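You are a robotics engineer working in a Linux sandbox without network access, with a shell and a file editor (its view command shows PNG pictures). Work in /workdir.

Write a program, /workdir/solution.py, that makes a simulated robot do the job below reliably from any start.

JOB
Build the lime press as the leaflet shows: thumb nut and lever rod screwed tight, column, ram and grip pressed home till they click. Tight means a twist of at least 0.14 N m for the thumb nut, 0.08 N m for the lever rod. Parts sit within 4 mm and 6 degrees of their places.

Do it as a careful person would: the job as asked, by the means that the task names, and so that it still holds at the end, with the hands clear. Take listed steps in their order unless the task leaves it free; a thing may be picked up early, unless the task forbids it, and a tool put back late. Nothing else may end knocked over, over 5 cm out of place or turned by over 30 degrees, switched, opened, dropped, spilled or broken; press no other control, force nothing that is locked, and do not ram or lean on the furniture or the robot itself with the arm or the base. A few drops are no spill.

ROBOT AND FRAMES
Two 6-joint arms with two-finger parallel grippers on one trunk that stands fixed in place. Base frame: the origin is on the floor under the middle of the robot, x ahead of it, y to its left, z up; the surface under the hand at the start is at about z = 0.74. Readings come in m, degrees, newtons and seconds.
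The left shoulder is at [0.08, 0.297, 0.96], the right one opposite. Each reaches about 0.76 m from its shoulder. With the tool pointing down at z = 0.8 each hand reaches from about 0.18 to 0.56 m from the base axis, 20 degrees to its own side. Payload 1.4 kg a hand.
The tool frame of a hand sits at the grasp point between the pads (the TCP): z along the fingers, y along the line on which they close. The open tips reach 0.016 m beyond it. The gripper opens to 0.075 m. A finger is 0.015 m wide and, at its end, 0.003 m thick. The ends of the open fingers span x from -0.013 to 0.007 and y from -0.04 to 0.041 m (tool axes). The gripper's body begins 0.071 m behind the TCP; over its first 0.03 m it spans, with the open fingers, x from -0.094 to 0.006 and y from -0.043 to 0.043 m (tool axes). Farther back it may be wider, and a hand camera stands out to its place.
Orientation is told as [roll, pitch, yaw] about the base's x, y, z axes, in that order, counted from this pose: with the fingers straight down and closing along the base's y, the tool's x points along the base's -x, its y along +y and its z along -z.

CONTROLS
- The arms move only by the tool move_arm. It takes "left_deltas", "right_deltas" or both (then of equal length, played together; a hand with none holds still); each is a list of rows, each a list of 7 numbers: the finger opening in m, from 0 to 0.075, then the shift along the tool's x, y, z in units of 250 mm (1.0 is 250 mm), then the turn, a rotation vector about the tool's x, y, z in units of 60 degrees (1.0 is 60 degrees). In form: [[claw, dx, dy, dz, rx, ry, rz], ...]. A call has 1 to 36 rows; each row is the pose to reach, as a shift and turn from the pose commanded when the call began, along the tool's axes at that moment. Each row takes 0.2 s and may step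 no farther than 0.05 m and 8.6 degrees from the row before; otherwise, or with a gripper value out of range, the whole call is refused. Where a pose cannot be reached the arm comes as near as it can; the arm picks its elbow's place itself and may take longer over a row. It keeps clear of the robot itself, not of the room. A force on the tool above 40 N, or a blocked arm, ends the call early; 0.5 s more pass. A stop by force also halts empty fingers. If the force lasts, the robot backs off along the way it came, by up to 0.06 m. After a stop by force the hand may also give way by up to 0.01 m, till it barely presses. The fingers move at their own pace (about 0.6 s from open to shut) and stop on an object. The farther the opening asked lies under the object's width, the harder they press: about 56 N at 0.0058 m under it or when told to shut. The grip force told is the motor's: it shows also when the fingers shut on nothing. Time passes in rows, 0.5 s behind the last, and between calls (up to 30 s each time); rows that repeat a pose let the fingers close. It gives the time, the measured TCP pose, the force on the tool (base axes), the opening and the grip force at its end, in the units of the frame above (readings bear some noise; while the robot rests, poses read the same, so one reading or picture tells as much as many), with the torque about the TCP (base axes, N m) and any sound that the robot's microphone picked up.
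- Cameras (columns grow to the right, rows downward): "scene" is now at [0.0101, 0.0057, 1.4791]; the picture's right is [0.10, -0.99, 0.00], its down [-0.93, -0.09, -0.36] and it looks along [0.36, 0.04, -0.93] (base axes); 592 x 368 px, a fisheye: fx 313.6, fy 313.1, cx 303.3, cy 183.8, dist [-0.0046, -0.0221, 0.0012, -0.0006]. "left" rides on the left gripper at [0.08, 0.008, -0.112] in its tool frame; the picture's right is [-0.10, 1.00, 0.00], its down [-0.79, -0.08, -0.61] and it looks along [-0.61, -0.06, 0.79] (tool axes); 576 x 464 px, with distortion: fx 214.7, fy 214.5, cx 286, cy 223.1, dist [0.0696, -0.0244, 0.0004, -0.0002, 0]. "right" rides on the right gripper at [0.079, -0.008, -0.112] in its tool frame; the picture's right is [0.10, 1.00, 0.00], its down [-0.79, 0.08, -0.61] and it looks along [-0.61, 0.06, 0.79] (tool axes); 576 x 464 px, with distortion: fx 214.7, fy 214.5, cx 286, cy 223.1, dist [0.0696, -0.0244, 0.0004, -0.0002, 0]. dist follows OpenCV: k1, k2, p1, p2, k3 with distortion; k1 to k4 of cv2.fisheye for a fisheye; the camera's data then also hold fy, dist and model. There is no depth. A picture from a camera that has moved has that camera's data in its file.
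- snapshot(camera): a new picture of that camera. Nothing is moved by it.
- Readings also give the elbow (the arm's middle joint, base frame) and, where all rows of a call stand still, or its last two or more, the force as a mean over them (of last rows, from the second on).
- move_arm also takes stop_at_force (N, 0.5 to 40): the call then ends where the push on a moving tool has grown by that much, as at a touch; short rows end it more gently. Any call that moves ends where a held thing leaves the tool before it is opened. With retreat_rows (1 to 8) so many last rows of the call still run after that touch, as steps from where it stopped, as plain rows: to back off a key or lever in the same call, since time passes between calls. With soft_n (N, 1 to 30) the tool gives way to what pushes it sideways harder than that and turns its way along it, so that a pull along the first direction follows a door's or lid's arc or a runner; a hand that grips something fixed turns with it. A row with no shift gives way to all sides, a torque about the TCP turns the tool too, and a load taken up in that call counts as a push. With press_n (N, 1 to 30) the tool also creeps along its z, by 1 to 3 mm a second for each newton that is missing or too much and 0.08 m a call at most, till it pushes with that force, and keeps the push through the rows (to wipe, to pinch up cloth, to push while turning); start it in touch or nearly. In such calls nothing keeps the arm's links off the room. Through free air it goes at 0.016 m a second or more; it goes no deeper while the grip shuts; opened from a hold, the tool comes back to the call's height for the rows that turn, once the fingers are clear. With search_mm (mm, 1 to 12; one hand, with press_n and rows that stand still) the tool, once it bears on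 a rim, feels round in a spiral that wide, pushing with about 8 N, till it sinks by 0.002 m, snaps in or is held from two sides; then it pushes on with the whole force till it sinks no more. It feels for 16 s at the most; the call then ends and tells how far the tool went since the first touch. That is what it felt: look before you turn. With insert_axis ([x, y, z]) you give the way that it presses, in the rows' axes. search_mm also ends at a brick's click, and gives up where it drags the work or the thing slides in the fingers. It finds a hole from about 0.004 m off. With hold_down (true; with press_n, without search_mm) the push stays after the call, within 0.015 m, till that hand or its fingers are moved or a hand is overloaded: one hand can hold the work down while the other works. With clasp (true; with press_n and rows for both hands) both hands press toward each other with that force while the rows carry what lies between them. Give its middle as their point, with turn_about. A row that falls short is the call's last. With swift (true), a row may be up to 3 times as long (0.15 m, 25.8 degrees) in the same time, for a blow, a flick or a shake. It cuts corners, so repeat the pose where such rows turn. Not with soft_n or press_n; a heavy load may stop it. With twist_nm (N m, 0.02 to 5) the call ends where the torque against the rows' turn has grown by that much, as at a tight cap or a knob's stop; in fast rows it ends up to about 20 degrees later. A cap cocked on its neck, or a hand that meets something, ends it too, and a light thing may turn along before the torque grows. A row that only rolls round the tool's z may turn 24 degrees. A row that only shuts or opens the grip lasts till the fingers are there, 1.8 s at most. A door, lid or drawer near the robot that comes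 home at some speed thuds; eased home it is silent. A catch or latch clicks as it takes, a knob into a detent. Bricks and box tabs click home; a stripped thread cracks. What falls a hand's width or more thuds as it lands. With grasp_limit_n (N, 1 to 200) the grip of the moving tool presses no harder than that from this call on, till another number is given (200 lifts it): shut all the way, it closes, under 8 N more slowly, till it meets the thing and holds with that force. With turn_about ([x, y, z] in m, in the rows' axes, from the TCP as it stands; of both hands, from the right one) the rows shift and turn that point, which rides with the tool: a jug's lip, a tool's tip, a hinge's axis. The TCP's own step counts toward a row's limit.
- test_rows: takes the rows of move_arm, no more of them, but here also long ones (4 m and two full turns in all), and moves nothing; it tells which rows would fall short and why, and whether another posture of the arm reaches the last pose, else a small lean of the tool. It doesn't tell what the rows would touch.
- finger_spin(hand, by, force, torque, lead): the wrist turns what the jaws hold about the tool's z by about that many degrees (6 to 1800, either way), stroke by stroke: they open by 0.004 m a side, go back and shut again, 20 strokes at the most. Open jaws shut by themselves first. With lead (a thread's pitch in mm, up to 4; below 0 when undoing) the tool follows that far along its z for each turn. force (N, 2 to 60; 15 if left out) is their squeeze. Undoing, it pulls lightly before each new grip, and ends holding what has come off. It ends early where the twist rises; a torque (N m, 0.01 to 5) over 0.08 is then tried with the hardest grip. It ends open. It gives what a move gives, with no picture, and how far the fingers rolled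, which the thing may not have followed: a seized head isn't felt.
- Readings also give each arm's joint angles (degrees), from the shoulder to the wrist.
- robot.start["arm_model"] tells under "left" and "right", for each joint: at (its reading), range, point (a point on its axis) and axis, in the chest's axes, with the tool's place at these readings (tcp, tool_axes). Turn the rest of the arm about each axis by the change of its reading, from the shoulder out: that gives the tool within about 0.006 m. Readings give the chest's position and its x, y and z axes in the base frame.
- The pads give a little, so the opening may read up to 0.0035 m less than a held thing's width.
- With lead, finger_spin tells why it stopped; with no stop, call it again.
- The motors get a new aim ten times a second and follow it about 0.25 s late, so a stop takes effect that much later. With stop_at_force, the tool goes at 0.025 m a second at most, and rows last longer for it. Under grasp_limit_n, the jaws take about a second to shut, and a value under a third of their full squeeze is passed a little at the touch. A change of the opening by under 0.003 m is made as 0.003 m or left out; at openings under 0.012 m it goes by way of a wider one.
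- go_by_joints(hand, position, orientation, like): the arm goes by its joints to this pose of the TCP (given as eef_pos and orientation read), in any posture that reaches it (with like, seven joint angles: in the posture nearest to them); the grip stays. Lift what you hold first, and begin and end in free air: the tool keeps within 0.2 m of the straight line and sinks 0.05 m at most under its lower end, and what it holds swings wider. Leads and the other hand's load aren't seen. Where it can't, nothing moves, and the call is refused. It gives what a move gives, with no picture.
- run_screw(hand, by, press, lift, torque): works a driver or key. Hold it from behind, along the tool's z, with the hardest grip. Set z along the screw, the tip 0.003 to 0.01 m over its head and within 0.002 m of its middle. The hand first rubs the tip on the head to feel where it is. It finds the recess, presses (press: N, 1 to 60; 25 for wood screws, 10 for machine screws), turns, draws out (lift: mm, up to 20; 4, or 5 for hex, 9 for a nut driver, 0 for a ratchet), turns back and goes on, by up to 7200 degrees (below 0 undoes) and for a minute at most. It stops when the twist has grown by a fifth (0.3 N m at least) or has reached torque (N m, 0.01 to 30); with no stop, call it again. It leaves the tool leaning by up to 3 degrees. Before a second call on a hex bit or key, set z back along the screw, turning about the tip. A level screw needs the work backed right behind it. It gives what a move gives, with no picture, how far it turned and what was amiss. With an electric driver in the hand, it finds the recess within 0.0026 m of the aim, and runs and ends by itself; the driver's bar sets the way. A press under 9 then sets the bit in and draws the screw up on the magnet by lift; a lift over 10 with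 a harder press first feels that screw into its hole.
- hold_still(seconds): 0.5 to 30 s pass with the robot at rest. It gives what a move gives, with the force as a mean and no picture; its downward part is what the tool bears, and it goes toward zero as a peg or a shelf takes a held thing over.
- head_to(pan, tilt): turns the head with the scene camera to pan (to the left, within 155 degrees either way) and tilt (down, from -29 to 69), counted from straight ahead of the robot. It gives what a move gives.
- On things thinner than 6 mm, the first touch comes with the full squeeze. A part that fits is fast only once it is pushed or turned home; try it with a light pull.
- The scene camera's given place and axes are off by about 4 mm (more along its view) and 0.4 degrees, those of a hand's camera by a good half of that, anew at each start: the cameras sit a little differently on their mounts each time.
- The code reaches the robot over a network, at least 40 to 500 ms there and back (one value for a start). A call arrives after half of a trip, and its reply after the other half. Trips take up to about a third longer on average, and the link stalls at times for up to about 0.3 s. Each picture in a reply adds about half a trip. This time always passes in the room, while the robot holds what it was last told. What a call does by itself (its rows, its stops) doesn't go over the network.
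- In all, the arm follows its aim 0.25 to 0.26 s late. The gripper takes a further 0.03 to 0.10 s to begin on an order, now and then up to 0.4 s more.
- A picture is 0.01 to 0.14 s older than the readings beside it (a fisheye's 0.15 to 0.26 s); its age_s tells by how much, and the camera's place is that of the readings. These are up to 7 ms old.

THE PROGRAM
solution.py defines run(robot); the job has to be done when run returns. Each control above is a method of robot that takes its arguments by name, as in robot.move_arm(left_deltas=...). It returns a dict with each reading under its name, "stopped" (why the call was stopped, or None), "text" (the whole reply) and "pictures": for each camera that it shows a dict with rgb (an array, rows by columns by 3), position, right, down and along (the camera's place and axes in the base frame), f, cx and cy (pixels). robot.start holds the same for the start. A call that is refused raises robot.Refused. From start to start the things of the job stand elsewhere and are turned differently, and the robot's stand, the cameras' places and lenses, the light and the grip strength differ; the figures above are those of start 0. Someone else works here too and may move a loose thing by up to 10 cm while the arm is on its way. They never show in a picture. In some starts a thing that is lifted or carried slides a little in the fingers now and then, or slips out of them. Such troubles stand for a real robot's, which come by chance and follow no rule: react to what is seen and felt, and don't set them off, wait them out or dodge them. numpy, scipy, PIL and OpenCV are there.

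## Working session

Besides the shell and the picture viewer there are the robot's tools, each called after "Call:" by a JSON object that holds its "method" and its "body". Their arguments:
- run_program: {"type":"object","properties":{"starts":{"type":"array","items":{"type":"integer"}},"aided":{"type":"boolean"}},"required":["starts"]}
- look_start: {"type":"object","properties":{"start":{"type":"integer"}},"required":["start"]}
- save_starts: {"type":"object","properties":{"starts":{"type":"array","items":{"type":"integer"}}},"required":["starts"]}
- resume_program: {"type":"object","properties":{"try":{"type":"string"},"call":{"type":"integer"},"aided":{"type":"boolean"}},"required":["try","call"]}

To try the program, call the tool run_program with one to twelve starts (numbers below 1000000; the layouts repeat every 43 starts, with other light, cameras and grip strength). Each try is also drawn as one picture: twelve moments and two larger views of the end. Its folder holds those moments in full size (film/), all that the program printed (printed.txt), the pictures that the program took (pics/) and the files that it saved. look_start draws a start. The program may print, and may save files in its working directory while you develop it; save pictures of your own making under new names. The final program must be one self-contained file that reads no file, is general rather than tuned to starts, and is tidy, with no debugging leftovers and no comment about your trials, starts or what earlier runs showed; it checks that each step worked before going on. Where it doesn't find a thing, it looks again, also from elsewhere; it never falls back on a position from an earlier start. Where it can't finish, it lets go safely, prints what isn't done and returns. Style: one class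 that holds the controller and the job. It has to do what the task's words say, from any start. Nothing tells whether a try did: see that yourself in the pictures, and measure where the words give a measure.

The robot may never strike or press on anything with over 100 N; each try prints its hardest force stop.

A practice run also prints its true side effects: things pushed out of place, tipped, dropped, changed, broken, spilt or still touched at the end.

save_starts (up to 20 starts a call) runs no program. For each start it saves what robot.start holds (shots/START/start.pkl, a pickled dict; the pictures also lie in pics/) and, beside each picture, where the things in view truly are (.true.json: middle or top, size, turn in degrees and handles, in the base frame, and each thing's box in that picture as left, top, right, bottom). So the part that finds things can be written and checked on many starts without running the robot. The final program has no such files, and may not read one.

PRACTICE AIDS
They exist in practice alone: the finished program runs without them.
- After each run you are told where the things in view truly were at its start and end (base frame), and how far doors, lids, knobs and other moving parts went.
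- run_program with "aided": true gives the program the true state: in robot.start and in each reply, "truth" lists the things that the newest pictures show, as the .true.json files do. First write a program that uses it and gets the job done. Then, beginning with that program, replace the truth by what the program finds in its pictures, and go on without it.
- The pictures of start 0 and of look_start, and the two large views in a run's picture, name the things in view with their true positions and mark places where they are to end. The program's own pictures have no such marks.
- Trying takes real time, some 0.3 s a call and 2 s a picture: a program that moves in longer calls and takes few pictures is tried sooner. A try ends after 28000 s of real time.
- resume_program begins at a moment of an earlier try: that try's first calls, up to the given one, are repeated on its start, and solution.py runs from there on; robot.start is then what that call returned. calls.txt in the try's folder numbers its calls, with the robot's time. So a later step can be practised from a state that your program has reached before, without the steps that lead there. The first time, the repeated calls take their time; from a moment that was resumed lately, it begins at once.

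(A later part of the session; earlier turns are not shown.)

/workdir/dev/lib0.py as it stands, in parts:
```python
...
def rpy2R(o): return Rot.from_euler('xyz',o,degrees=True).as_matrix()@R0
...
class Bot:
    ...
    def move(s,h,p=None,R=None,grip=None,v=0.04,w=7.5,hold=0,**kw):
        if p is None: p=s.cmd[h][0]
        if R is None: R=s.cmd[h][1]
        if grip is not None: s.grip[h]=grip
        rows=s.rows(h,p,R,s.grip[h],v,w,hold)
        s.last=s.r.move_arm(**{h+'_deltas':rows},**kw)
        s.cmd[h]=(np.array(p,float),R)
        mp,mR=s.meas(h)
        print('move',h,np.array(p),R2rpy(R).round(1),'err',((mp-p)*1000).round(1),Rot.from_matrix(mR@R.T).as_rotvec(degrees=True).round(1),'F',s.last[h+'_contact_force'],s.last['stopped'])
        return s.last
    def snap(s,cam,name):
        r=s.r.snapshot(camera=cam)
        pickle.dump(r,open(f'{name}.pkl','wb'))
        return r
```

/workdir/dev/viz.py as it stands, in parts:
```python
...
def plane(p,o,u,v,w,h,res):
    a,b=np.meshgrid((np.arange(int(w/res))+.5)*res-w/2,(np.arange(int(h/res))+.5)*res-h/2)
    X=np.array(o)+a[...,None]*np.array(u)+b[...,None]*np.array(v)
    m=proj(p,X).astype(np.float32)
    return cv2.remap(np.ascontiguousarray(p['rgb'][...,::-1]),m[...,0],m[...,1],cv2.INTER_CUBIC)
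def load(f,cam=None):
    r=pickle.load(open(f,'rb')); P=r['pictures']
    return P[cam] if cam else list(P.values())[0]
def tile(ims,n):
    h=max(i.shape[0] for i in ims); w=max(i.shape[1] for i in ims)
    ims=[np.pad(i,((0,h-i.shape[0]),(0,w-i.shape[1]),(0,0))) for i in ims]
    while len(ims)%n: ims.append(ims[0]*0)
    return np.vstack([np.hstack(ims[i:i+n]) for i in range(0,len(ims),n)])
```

View /workdir/runs/003_start0/film.png

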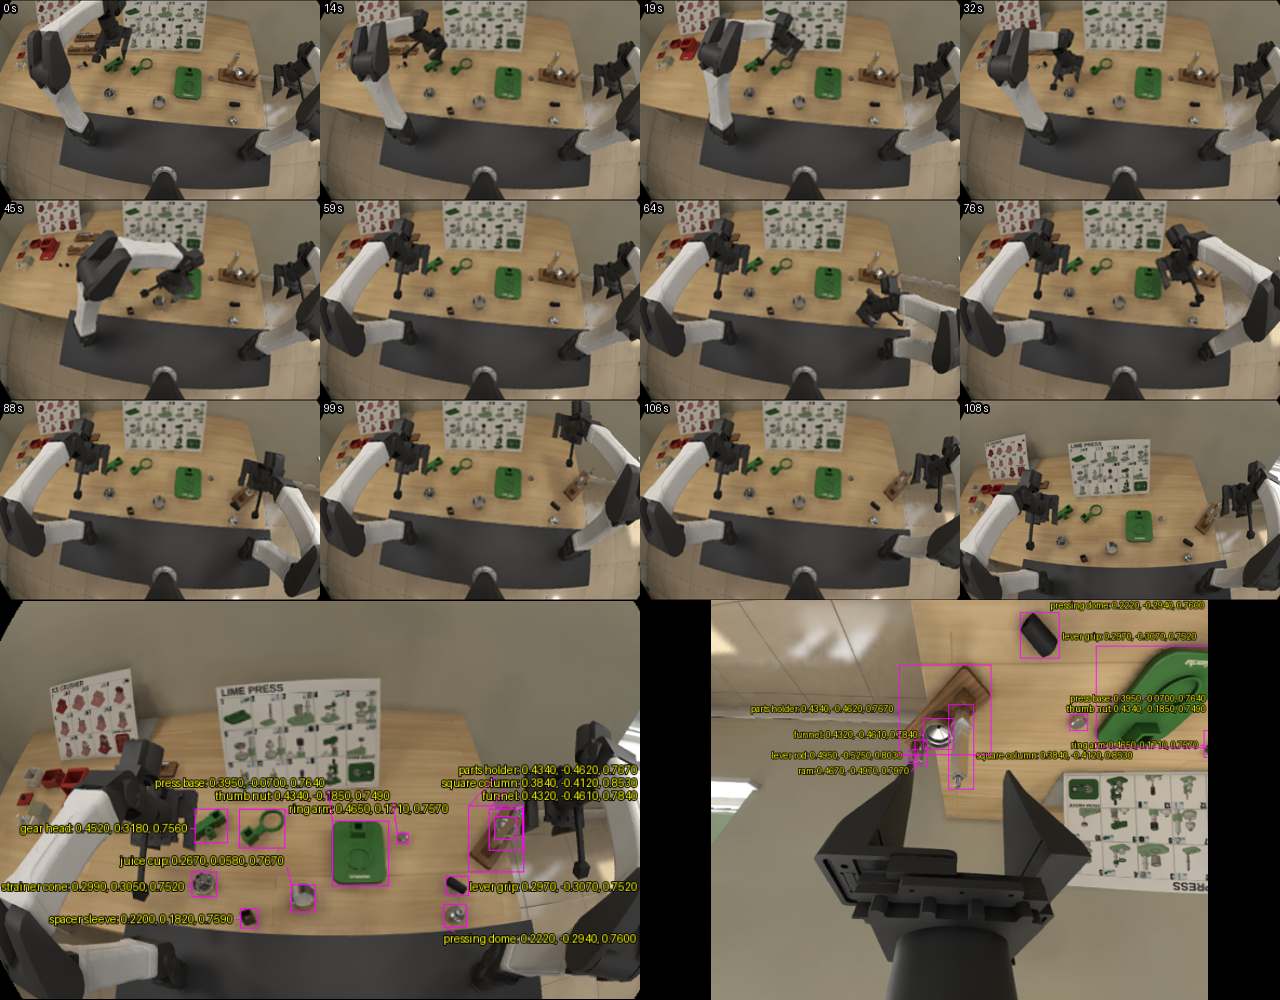

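```bash
cd /workdir; cat >> dev/viz.py <<'EOF'
def look(p,P,half,n=400,gain=1.0):
    """virtual pinhole view aimed at P, upright, 'half' metres half-width at P"""
    c=np.array(p['position']); z=np.array(P)-c; D=np.linalg.norm(z); z/=D
    x=-np.array(p['right']) if p['model']!='fisheye' else np.array(p['right']); x=x-z*(x@z); x/=np.linalg.norm(x); y=np.cross(z,x)
    im=plane(p,P,x,y,2*half,2*half,2*half/n)
    return np.clip(im*gain,0,255).astype(np.uint8)
def label(im,t):
    cv2.putText(im,str(t),(3,14),cv2.FONT_HERSHEY_SIMPLEX,0.45,(255,0,255),1,cv2.LINE_AA); return im
EOF
python3 -c "
import sys,json; sys.path.insert(0,'dev')
from viz import *
T={t['name'].split()[0]:t['centre'] for t in json.load(open('shots/0/pics/000_scene.true.json'))['things']}
ims=[]
for n in ('gear','ring'):
  for i in range(4):
    p=load(f'runs/003_start0/{n}{i}.pkl'); ims.append(label(look(p,T[n],0.075,400,1.7),n+str(i)))
for n in ('strainer','spacer','juice'):
  for i in range(2):
    p=load(f'runs/003_start0/{n}{i}.pkl'); ims.append(label(look(p,T[n],0.05,400,1.5),n+str(i)))
for i in range(2):
    p=load(f'runs/003_start0/dome{i}.pkl'); ims.append(label(look(p,T['pressing'],0.05,400,1.2),'dome'+str(i)))
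cv2.imwrite('tmp/a.png',tile(ims,4))
"
```

```text
(no output)
```

View /workdir/tmp/a.png

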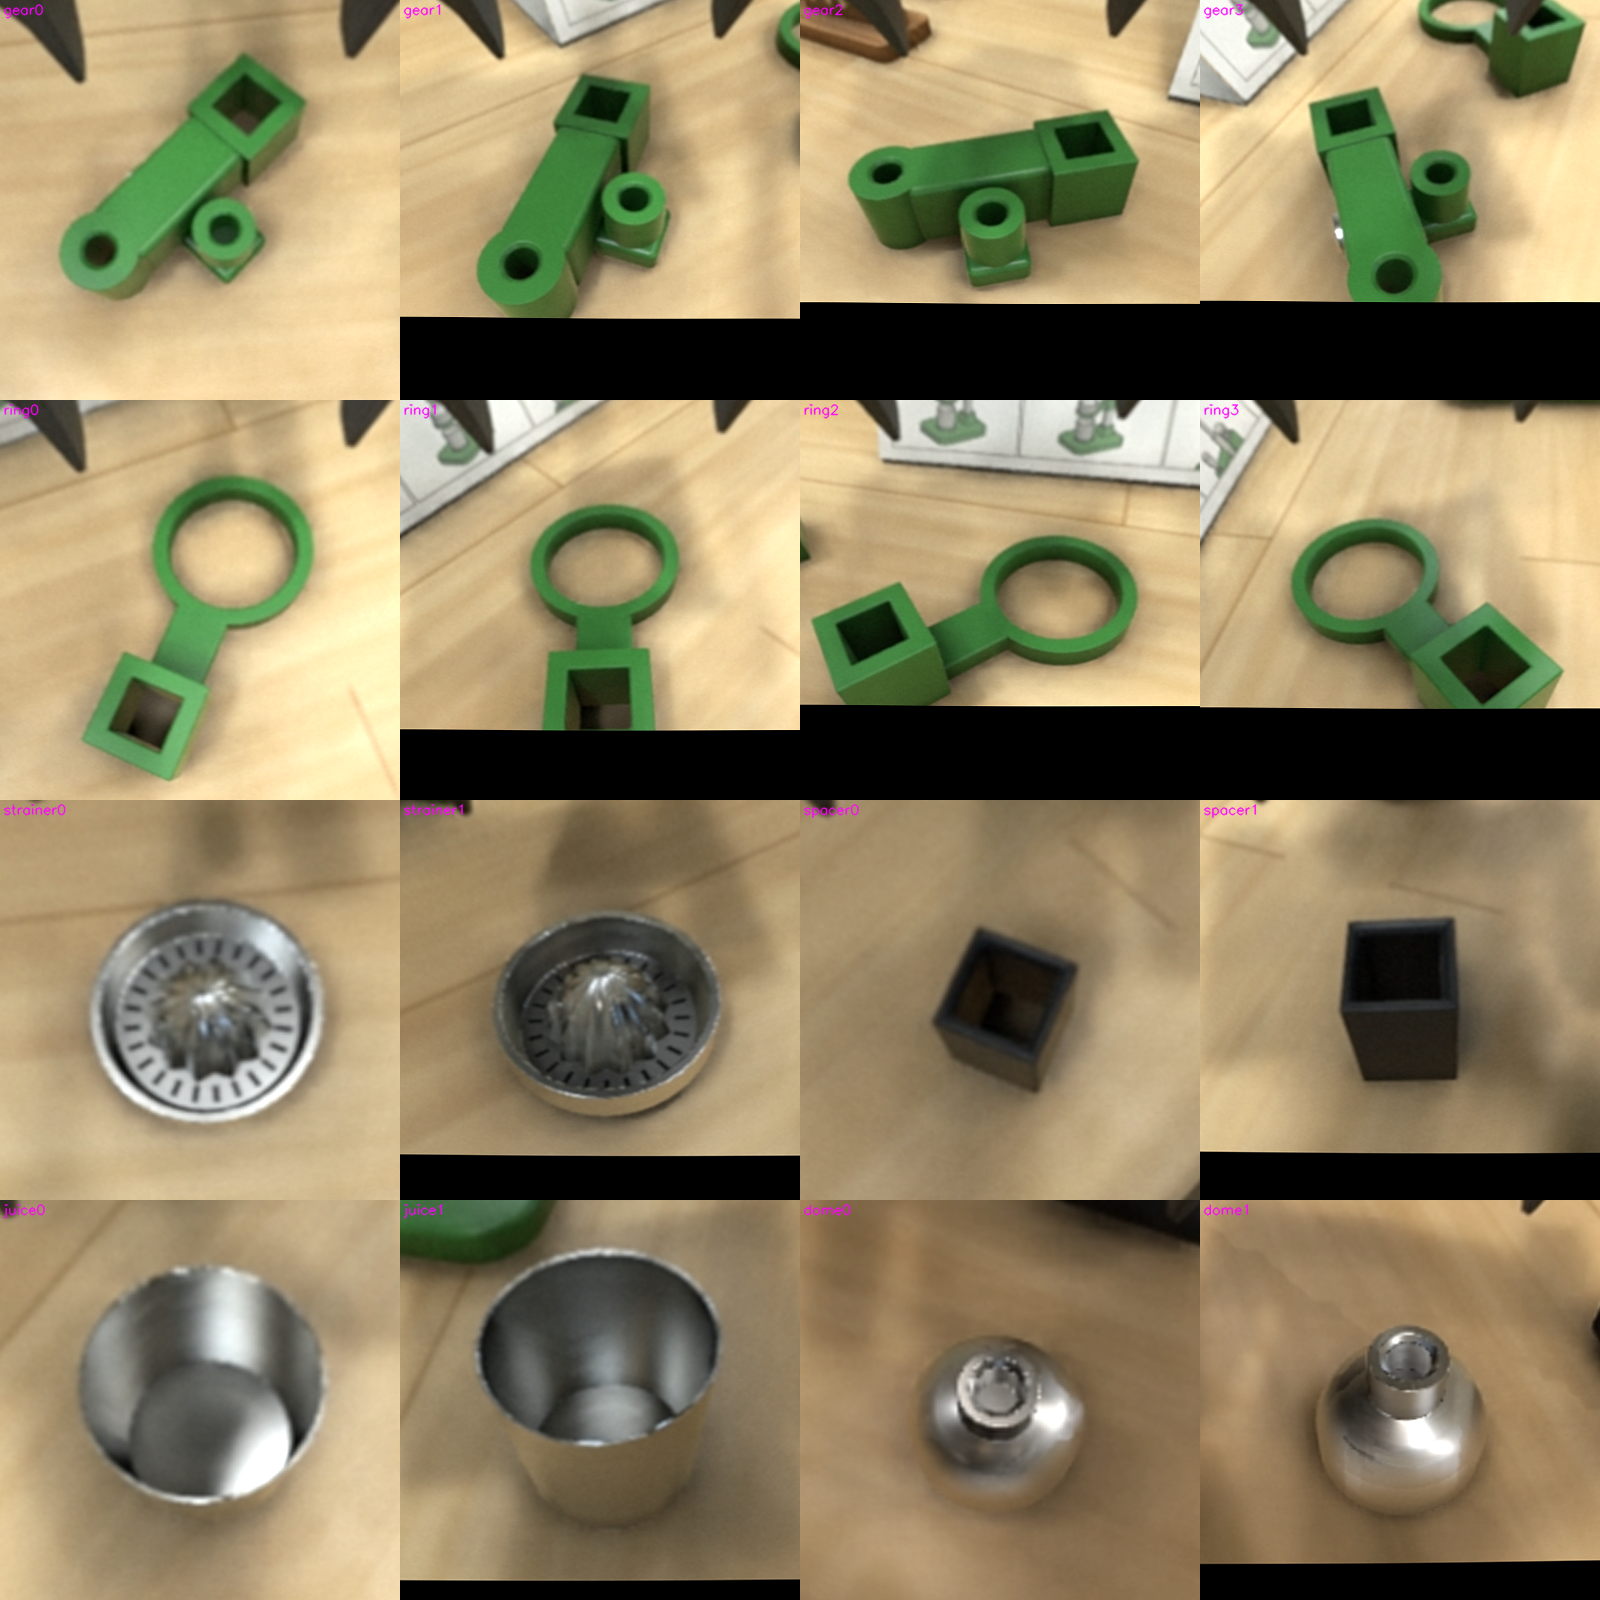

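```bash
cd /workdir; python3 -c "
import sys,json; sys.path.insert(0,'dev')
from viz import *
T={t['name']:t['centre'] for t in json.load(open('shots/0/pics/000_scene.true.json'))['things']}
ims=[]
for n,P,hf in (('base0',[0.395,-0.07,0.764],0.1),('base1',[0.43,-0.07,0.764],0.06),('base2',[0.41,-0.07,0.764],0.09),('base3',[0.41,-0.07,0.764],0.09),('grip0',T['lever grip'],0.05),('grip1',T['lever grip'],0.05),('nut1',T['thumb nut'],0.035),('hold1',[0.43,-0.47,0.8],0.12),('hold5',[0.42,-0.45,0.84],0.12)):
    p=load(f'runs/003_start0/{n}.pkl'); ims.append(label(look(p,P,hf,460,1.3),n))
cv2.imwrite('tmp/a.png',tile(ims,3))
"
```

```text
(no output)
```

View /workdir/tmp/a.png

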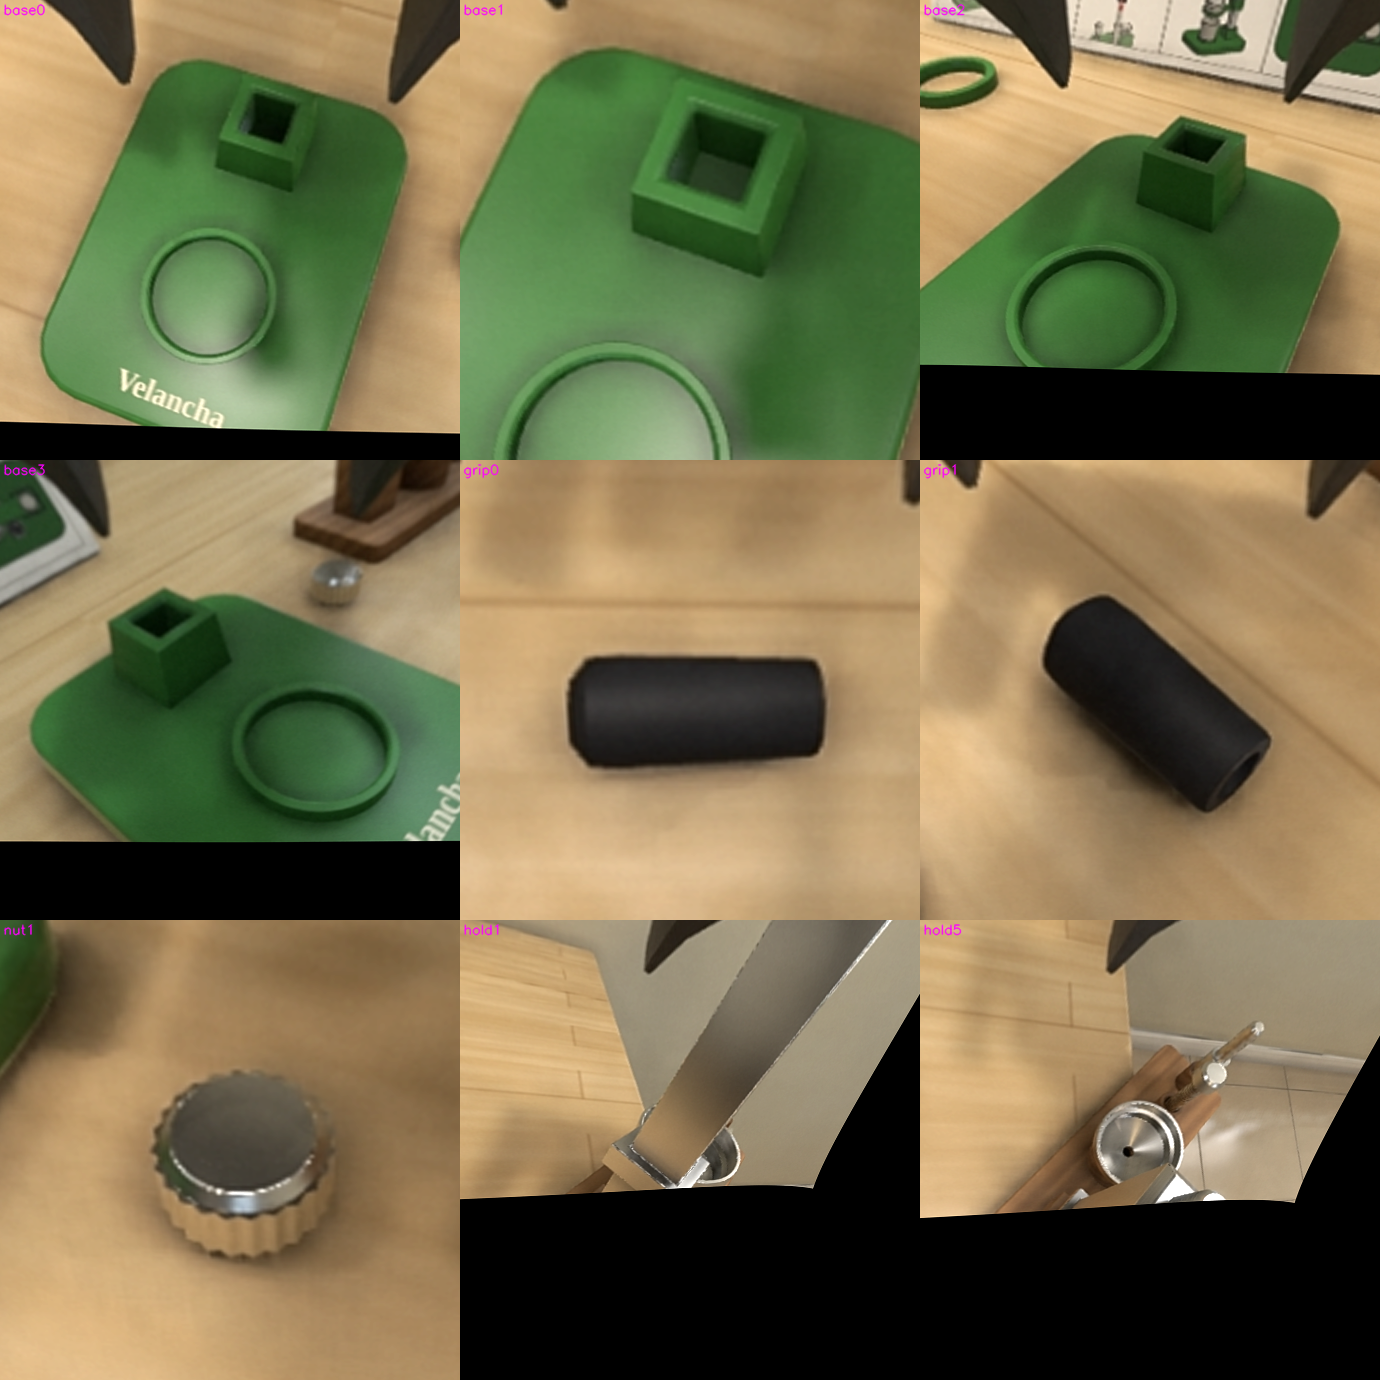

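```bash
cd /workdir; python3 - <<'EOF'
s=open('dev/lib0.py').read()
s=s.replace("""        s.n=0
""","""        s.n=0; s.log=[]
""")
s=s.replace("""        print('move',h""","""        s.log.append(dict(h=h,cmd=s.cmd[h],r={k:v for k,v in s.last.items() if k!='pictures'}))
        extra=[l for l in s.last['text'].split('\\n') if not l.startswith(('left_','right_','chest','head','time','left joints','right joints'))]
        if extra: print('   >>',extra)
        print('move',h""")
s=s.replace("""        pickle.dump(r,open(f'{name}.pkl','wb'))""","""        r['read']={k:v for k,v in s.last.items() if k!='pictures'}
        pickle.dump(r,open(f'{name}.pkl','wb'))""")
s+='''    def save(s): pickle.dump(s.log,open('log.pkl','wb'))
CAM={'left':np.array([0.08,0.008,-0.112]),'right':np.array([0.079,-0.008,-0.112])}
def view(b,h,P,az,pit,D,name,ang=15,spin=0,**kw):
    R=rpy2R([0,pit,az])@Rot.from_euler('z',spin,degrees=True).as_matrix(); a=np.radians(ang)
    d=np.array([-np.sin(a),0,np.cos(a)])
    p=np.array(P)-R@(CAM[h]+D*d)
    b.move(h,p,R,hold=1,**kw); b.snap(h,name)
'''
open('dev/lib0.py','w').write(s)
EOF
cat > dev/e3.py <<'EOF'
def run(robot):
    b=Bot(robot); h='right'
    b.move(h,[0.33,-0.40,0.92],rpy2R([0,-40,0]))
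    view(b,h,[0.455,-0.405,0.81],0,-42,0.16,'hold1',ang=10)
    view(b,h,[0.455,-0.405,0.83],0,-50,0.15,'hold1b',ang=15)
    b.move(h,[0.36,-0.38,0.90],rpy2R([0,-40,0]))
    view(b,h,[0.46,-0.32,0.80],0,-42,0.22,'hold2',ang=16)
    b.move(h,[0.34,-0.28,0.88],rpy2R([0,-55,0]))
    view(b,h,[0.464,-0.264,0.85],0,-55,0.19,'hold3',ang=22)
    b.move(h,[0.36,-0.28,1.02],rpy2R([0,-45,0]))
    view(b,h,[0.464,-0.264,0.94],0,-45,0.11,'hold4',ang=5)
    b.move(h,[0.44,-0.38,1.0],rpy2R([0,-20,0]))
    view(b,h,[0.456,-0.37,0.81],0,-10,0.22,'hold5',ang=8)
    b.move(h,[0.40,-0.38,1.02],rpy2R([0,-40,0]))
    b.move(h,[0.45,-0.1,1.02],rpy2R([0,-45,10]))
    ya=np.radians(4); fw=np.array([np.cos(ya),np.sin(ya),0]); u=np.array([np.sin(ya),-np.cos(ya),0])
    t=np.radians(28); v=-(fw*np.sin(t)+np.array([0,0,np.cos(t)]))
    for i,(a,c) in enumerate([(0.16,0.02),(0.08,0.02),(0.16,0.1),(0.08,0.1),(0.0,0.1),(-0.08,0.1),(-0.16,0.1),(-0.16,0.02),(-0.08,0.02)]):
        P=np.array([0.655,0.079,0.868])+a*u+c*v
        view(b,h,P,10+(0.16-a)*50,-75,0.135,f'leaf{i}',ang=2)
    b.move(h,[0.45,-0.1,1.02],rpy2R([0,-45,10]))
    b.move(h,[0.3,-0.3,1.0],rpy2R([0,-20,0]))
    print(robot.test_rows(right_deltas=[[0.075,0,0,0,0,0,0]]))
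    print(robot.test_rows(right_deltas=[[0.075,-2,0,0,0,0,0]]))
    b.save()
EOF
cat dev/lib0.py dev/e3.py > solution.py
```

```text
(no output)
```

Call:
{"method": "run_program", "body": {"starts": [0], "aided": true}}

```text
start 0: the program ran to its end; ended at 51 s after 41 calls; force stops 0; side effects: none; picture: runs/004_start0/film.png
truly, at the start (base frame, m): juice cup middle [0.267, 0.058, 0.767], turned -174.0 degrees; ring arm middle [0.465, 0.171, 0.757], turned 47.0 degrees; funnel middle [0.46, -0.33, 0.784], turned -94.0 degrees; strainer cone middle [0.299, 0.305, 0.752], turned 76.0 degrees; pressing dome middle [0.222, -0.294, 0.76], turned 103.0 degrees; spacer sleeve middle [0.22, 0.182, 0.759], turned 22.0 degrees; gear head middle [0.452, 0.318, 0.756], turned -138.0 degrees; square column middle [0.464, -0.264, 0.853], turned -94.0 degrees; thumb nut middle [0.434, -0.185, 0.749], turned -33.0 degrees; ram middle [0.456, -0.384, 0.797], turned -94.0 degrees; lever rod middle [0.453, -0.424, 0.803], turned -94.0 degrees; lever grip middle [0.305, -0.304, 0.752], turned -88.0 degrees; parts holder middle [0.459, -0.336, 0.767], turned -94.0 degrees; crank middle [0.449, 0.518, 0.762], turned -82.0 degrees; leaflet middle [0.681, 0.079, 0.873], turned -86.0 degrees; steel comb middle [0.549, 0.503, 0.781], turned -90.0 degrees
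truly, at the end (base frame, m): juice cup middle [0.267, 0.058, 0.767], turned -174.0 degrees; ring arm middle [0.465, 0.171, 0.757], turned 47.0 degrees; funnel middle [0.46, -0.33, 0.784], turned -94.0 degrees; strainer cone middle [0.299, 0.305, 0.752], turned 76.0 degrees; pressing dome middle [0.222, -0.294, 0.76], turned 103.0 degrees; spacer sleeve middle [0.22, 0.182, 0.759], turned 22.0 degrees; gear head middle [0.452, 0.318, 0.756], turned -138.0 degrees; square column middle [0.464, -0.264, 0.853], turned -94.0 degrees; thumb nut middle [0.434, -0.185, 0.749], turned -33.0 degrees; ram middle [0.456, -0.384, 0.797], turned -94.0 degrees; lever rod middle [0.453, -0.424, 0.803], turned -94.0 degrees; lever grip middle [0.305, -0.304, 0.752], turned -88.0 degrees; parts holder middle [0.459, -0.336, 0.767], turned -94.0 degrees; crank middle [0.449, 0.518, 0.762], turned -82.0 degrees; leaflet middle [0.681, 0.079, 0.873], turned -86.0 degrees; steel comb middle [0.549, 0.503, 0.781], turned -90.0 degrees
aches the last pose from here)', 'right hand would fall short': 'row 1 (row 1: joint 4 at its end (1 is at the shoulder); short by 0.257 m and 0.0 degrees; no clear posture reaches the last pose from here)', 'truth': [{'name': 'juice cup', 'centre': [0.267, 0.058, 0.767], 'size': [0.054, 0.054, 0.054], 'yaw': -174.0, 'tilt': 0, 'foot_top_z': [0.74, 0.794]}, {'name': 'ring arm', 'centre': [0.465, 0.171, 0.757], 'size': [0.066, 0.124, 0.034], 'yaw': 47.0, 'tilt': 0, 'foot_top_z': [0.74, 0.774]}, {'name': 'funnel', 'centre': [0.46, -0.33, 0.784], 'size': [0.058, 0.058, 0.04], 'yaw': -94.0, 'tilt': 0, 'foot_top_z': [0.764, 0.804]}, {'name': 'strainer cone', 'centre': [0.299, 0.305, 0.752], 'size': [0.058, 0.058, 0.025], 'yaw': 76.0, 'tilt': 0, 'foot_top_z': [0.74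, 0.765]}, {'name': 'pressing dome', 'centre': [0.222, -0.294, 0.76], 'size': [0.046, 0.046, 0.04], 'yaw': 103.0, 'tilt': 0, 'foot_top_z': [0.74, 0.78]}, {'name': 'spacer sleeve', 'centre': [0.22, 0.182, 0.759], 'size': [0.026, 0.026, 0.038], 'yaw': 22.0, 'tilt': 0, 'foot_top_z': [0.74, 0.778]}, {'name': 'gear head', 'centre': [0.452, 0.318, 0.756], 'size': [0.054, 0.104, 0.032], 'yaw': -138.0, 'tilt': 0, 'foot_top_z': [0.74, 0.772]}, {'name': 'square column', 'centre': [0.464, -0.264, 0.853], 'size': [0.026, 0.026, 0.198], 'yaw': -94.0, 'tilt': 0, 'foot_top_z': [0.754, 0.952]}, {'name': 'thumb nut', 'centre': [0.434, -0.185, 0.749], 'size': [0.028, 0.028, 0.018], 'yaw': -33.0, 'tilt': 0, 'foot_top_z': [0.74, 0.757]}, {'name': 'ram', 'centre': [0.456, -0.384, 0.797], 'size': [0.018, 0.018, 0.086], 'yaw': -94.0, 'tilt': 0, 'foot_top_z': [0.754, 0.84]}, {'name': 'lever rod', 'centre': [0.453, -0.424, 0.803], 'size': [0.016, 0.016, 0.098], 'yaw': -94.0, 'tilt': 0, 'foot_top_z': [0.754, 0.852]}, {'name': 'lever grip', 'centre': [0.305, -0.304, 0.752], 'size': [0.025, 0.025, 0.054], 'yaw': -88.0, 'tilt': 88, 'foot_top_z': [0.738, 0.765]}, {'name': 'parts holder', 'centre': [0.459, -0.336, 0.767], 'size': [0.216, 0.072, 0.054], 'yaw': -94.0, 'tilt': 0, 'foot_top_z': [0.74, 0.794]}, {'name': 'crank', 'centre': [0.449, 0.518, 0.762], 'size': [0.075, 0.02, 0.044], 'yaw': -82.0, 'tilt': 0, 'foot_top_z': [0.74, 0.784]}, {'name': 'leaflet', 'centre': [0.681, 0.079, 0.873], 'size': [0.42, 0.193, 0.265], 'yaw': -86.0, 'tilt': 0, 'foot_top_z': [0.74, 1.005]}, {'name': 'steel comb', 'centre': [0.549, 0.503, 0.781], 'size': [0.083, 0.014, 0.054], 'yaw': -90.0, 'tilt': 0, 'foot_top_z': [0.754, 0.808]}], 'pictures': {}}
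```

```bash
cd /workdir; cut -c1-330 runs/004_start0/printed.txt; python3 -c "
import sys,json; sys.path.insert(0,'dev')
from viz import *
ims=[]
for n,P,hf in (('hold1',[0.455,-0.405,0.81],0.065),('hold1b',[0.455,-0.405,0.82],0.05),('hold2',[0.46,-0.32,0.80],0.11),('hold3',[0.464,-0.264,0.85],0.12),('hold4',[0.464,-0.264,0.94],0.035),('hold5',[0.456,-0.37,0.81],0.08)):
    p=load(f'runs/004_start0/{n}.pkl'); ims.append(label(look(p,P,hf,500,1.2),n))
cv2.imwrite('tmp/a.png',tile(ims,3))
ya=np.radians(4); fw=np.array([np.cos(ya),np.sin(ya),0]); u=np.array([np.sin(ya),-np.cos(ya),0])
t=np.radians(28); v=-(fw*np.sin(t)+np.array([0,0,np.cos(t)]))
ims=[]
for i,(a,c) in enumerate([(0.16,0.02),(0.08,0.02),(0.16,0.1),(0.08,0.1),(0.0,0.1),(-0.08,0.1),(-0.16,0.1),(-0.16,0.02),(-0.08,0.02)]):
    P=np.array([0.655,0.079,0.868])+a*u+c*v
    p=load(f'runs/004_start0/leaf{i}.pkl'); ims.append(plane(p,P,u,v,0.11,0.11,0.00025))
cv2.imwrite('tmp/b.png',tile(ims,3))
"
```

```text
move right [ 0.33 -0.4   0.92] [  0. -40.   0.] err [ 0.1 -1.9  0.4] [-0.5  0.8 -0.1] F [4.1, -1.2, 1.4] None
move right [ 0.4626 -0.397   0.8781] [  0. -42.   0.] err [-4.9  1.3  0.6] [ 0.2  0.6 -0.1] F [-4.8, 0.2, 0.4] None
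move right [ 0.4556 -0.397   0.8819] [  0. -50.   0.] err [ 1.4  0.6 -2.8] [-0.2  0.9  0.4] F [3.6, 0.4, 1.0] None
move right [ 0.36 -0.38  0.9 ] [  0. -40.   0.] err [3.8 0.1 1.6] [ 0.2 -0.5  0.2] F [4.1, -1.9, -1.5] None
move right [ 0.4071 -0.312   0.8862] [  0. -42.   0.] err [-7.7 -1.2 -2.1] [0.1 1.1 0.4] F [-4.0, -1.1, 0.6] None
move right [ 0.34 -0.28  0.88] [  0. -55.   0.] err [ 1.4 -0.3  0.3] [-0.1  0.2  0. ] F [0.7, -0.6, 0.0] None
move right [ 0.4159 -0.256   0.8932] [  0. -55.   0.] err [-6.3 -1.3 -4.4] [-0.2  1.1  0.3] F [-2.6, -1.8, -0.6] None
move right [ 0.36 -0.28  1.02] [  0. -45.   0.] err [-1.1  3.  -5.3] [-0.4  0.4 -0.4] F [0.4, 1.4, -3.0] None
move right [ 0.5148 -0.256   0.9874] [  0. -45.   0.] err [-3.4 -2.4 -0.6] [-0.4  0.5 -0.2] F [-3.8, -0.2, -1.3] None
move right [ 0.44 -0.38  1.  ] [  0. -20.   0.] err [-1.3  0.8 -0.2] [-0.7 -0.3 -0.3] F [-0.5, 1.0, -1.1] None
move right [ 0.4853 -0.362   0.9227] [  0. -10.   0.] err [-1.2 -1.9  3.6] [ 0.1 -0.6 -0.1] F [-3.2, -0.1, -1.1] None
move right [ 0.4  -0.38  1.02] [  0. -40.   0.] err [-0.5  0.  -0.7] [-0.3  0.6 -0.3] F [3.1, -0.4, 1.9] None
move right [ 0.45 -0.1   1.02] [  0. -45.  10.] err [-2.6 -3.6  0.2] [-0.   0.5  0.2] F [-4.1, -4.0, -2.7] None
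move right [ 0.6525 -0.0739  0.928 ] [ -0. -75.  10.] err [-4.8 -1.7  3. ] [-0.2  0.7 -0.1] F [-4.6, -0.8, 0.4] None
move right [0.6465 0.0056 0.928 ] [ -0. -75.  14.] err [-0.7 -2.2  8. ] [ 0.2 -0.7  0.1] F [-5.2, -3.5, 0.0] None
move right [ 0.6151 -0.0765  0.8574] [ -0. -75.  10.] err [-1.7  0.3 -9.7] [-0.7  1.3 -0.1] F [4.0, 2.6, -2.6] None
move right [0.609  0.003  0.8574] [ -0. -75.  14.] err [ 0.9 -2.1  9.2] [ 0.4 -0.6  0.5] F [-5.3, -4.2, 2.2] None
move right [0.6029 0.0824 0.8574] [ -0. -75.  18.] err [-1.  -4.7  7.9] [ 0.4 -0.7  0.5] F [-4.1, -3.1, 1.4] None
move right [0.5969 0.1619 0.8574] [ -0. -75.  22.] err [-0.9 -2.2  6.4] [ 0.5 -0.4  0.3] F [0.4, -1.2, -0.2] None
   >> ['right hand out of reach, approached as far as the arm can: row 1 (row 1: the arm would meet the other arm; short by 0.01 m and 0.0 degrees)']
move right [0.5909 0.2413 0.8574] [ -0. -75.  26.] err [  5.  -53.4   5.5] [ 0.3 -0.3 -2.4] F [-6.6, -8.0, 1.6] None
   >> ['right hand out of reach, approached as far as the arm can: row 2 (row 2: the arm is stretched; short by 0.025 m and 0.0 degrees)']
move right [0.6284 0.2439 0.928 ] [ -0. -75.  26.] err [-11.2 -49.  -18.3] [ 0.4 -0.2 -2.3] F [-1.0, 0.0, 0.4] None
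move right [0.6344 0.1645 0.928 ] [ -0. -75.  22.] err [-16.7 -54.2 -43.4] [-1.4  1.6 -2.7] F [-0.7, -0.8, -1.2] None
move right [ 0.45 -0.1   1.02] [  0. -45.  10.] err [-19.8 -43.8 -20.3] [-0.1 -0.4 -2.4] F [3.1, 2.4, 0.7] None
move right [ 0.3 -0.3  1. ] [  0. -20.   0.] err [-26.6 -39.5 -20.4] [-0.7 -0.4 -2.4] F [-0.1, 1.1, 0.4] None
{'stopped': None, 'text': 'every row is in reach', 'every row is in reach': '', 'truth': [{'name': 'juice cup', 'centre': [0.267, 0.058, 0.767], 'size': [0.054, 0.054, 0.054], 'yaw': -174.0, 'tilt': 0, 'foot_top_z': [0.74, 0.794]}, {'name': 'ring arm', 'centre': [0.465, 0.171, 0.757], 'size': [0.066, 0.124, 0.034], 'yaw': 47.0, 
{'stopped': None, 'text': 'right hand would fall short: row 1 (row 1: joint 4 at its end (1 is at the shoulder); short by 0.257 m and 0.0 degrees; no clear posture reaches the last pose from here)', 'right hand would fall short': 'row 1 (row 1: joint 4 at its end (1 is at the shoulder); short by 0.257 m and 0.0 degrees; no clear
```

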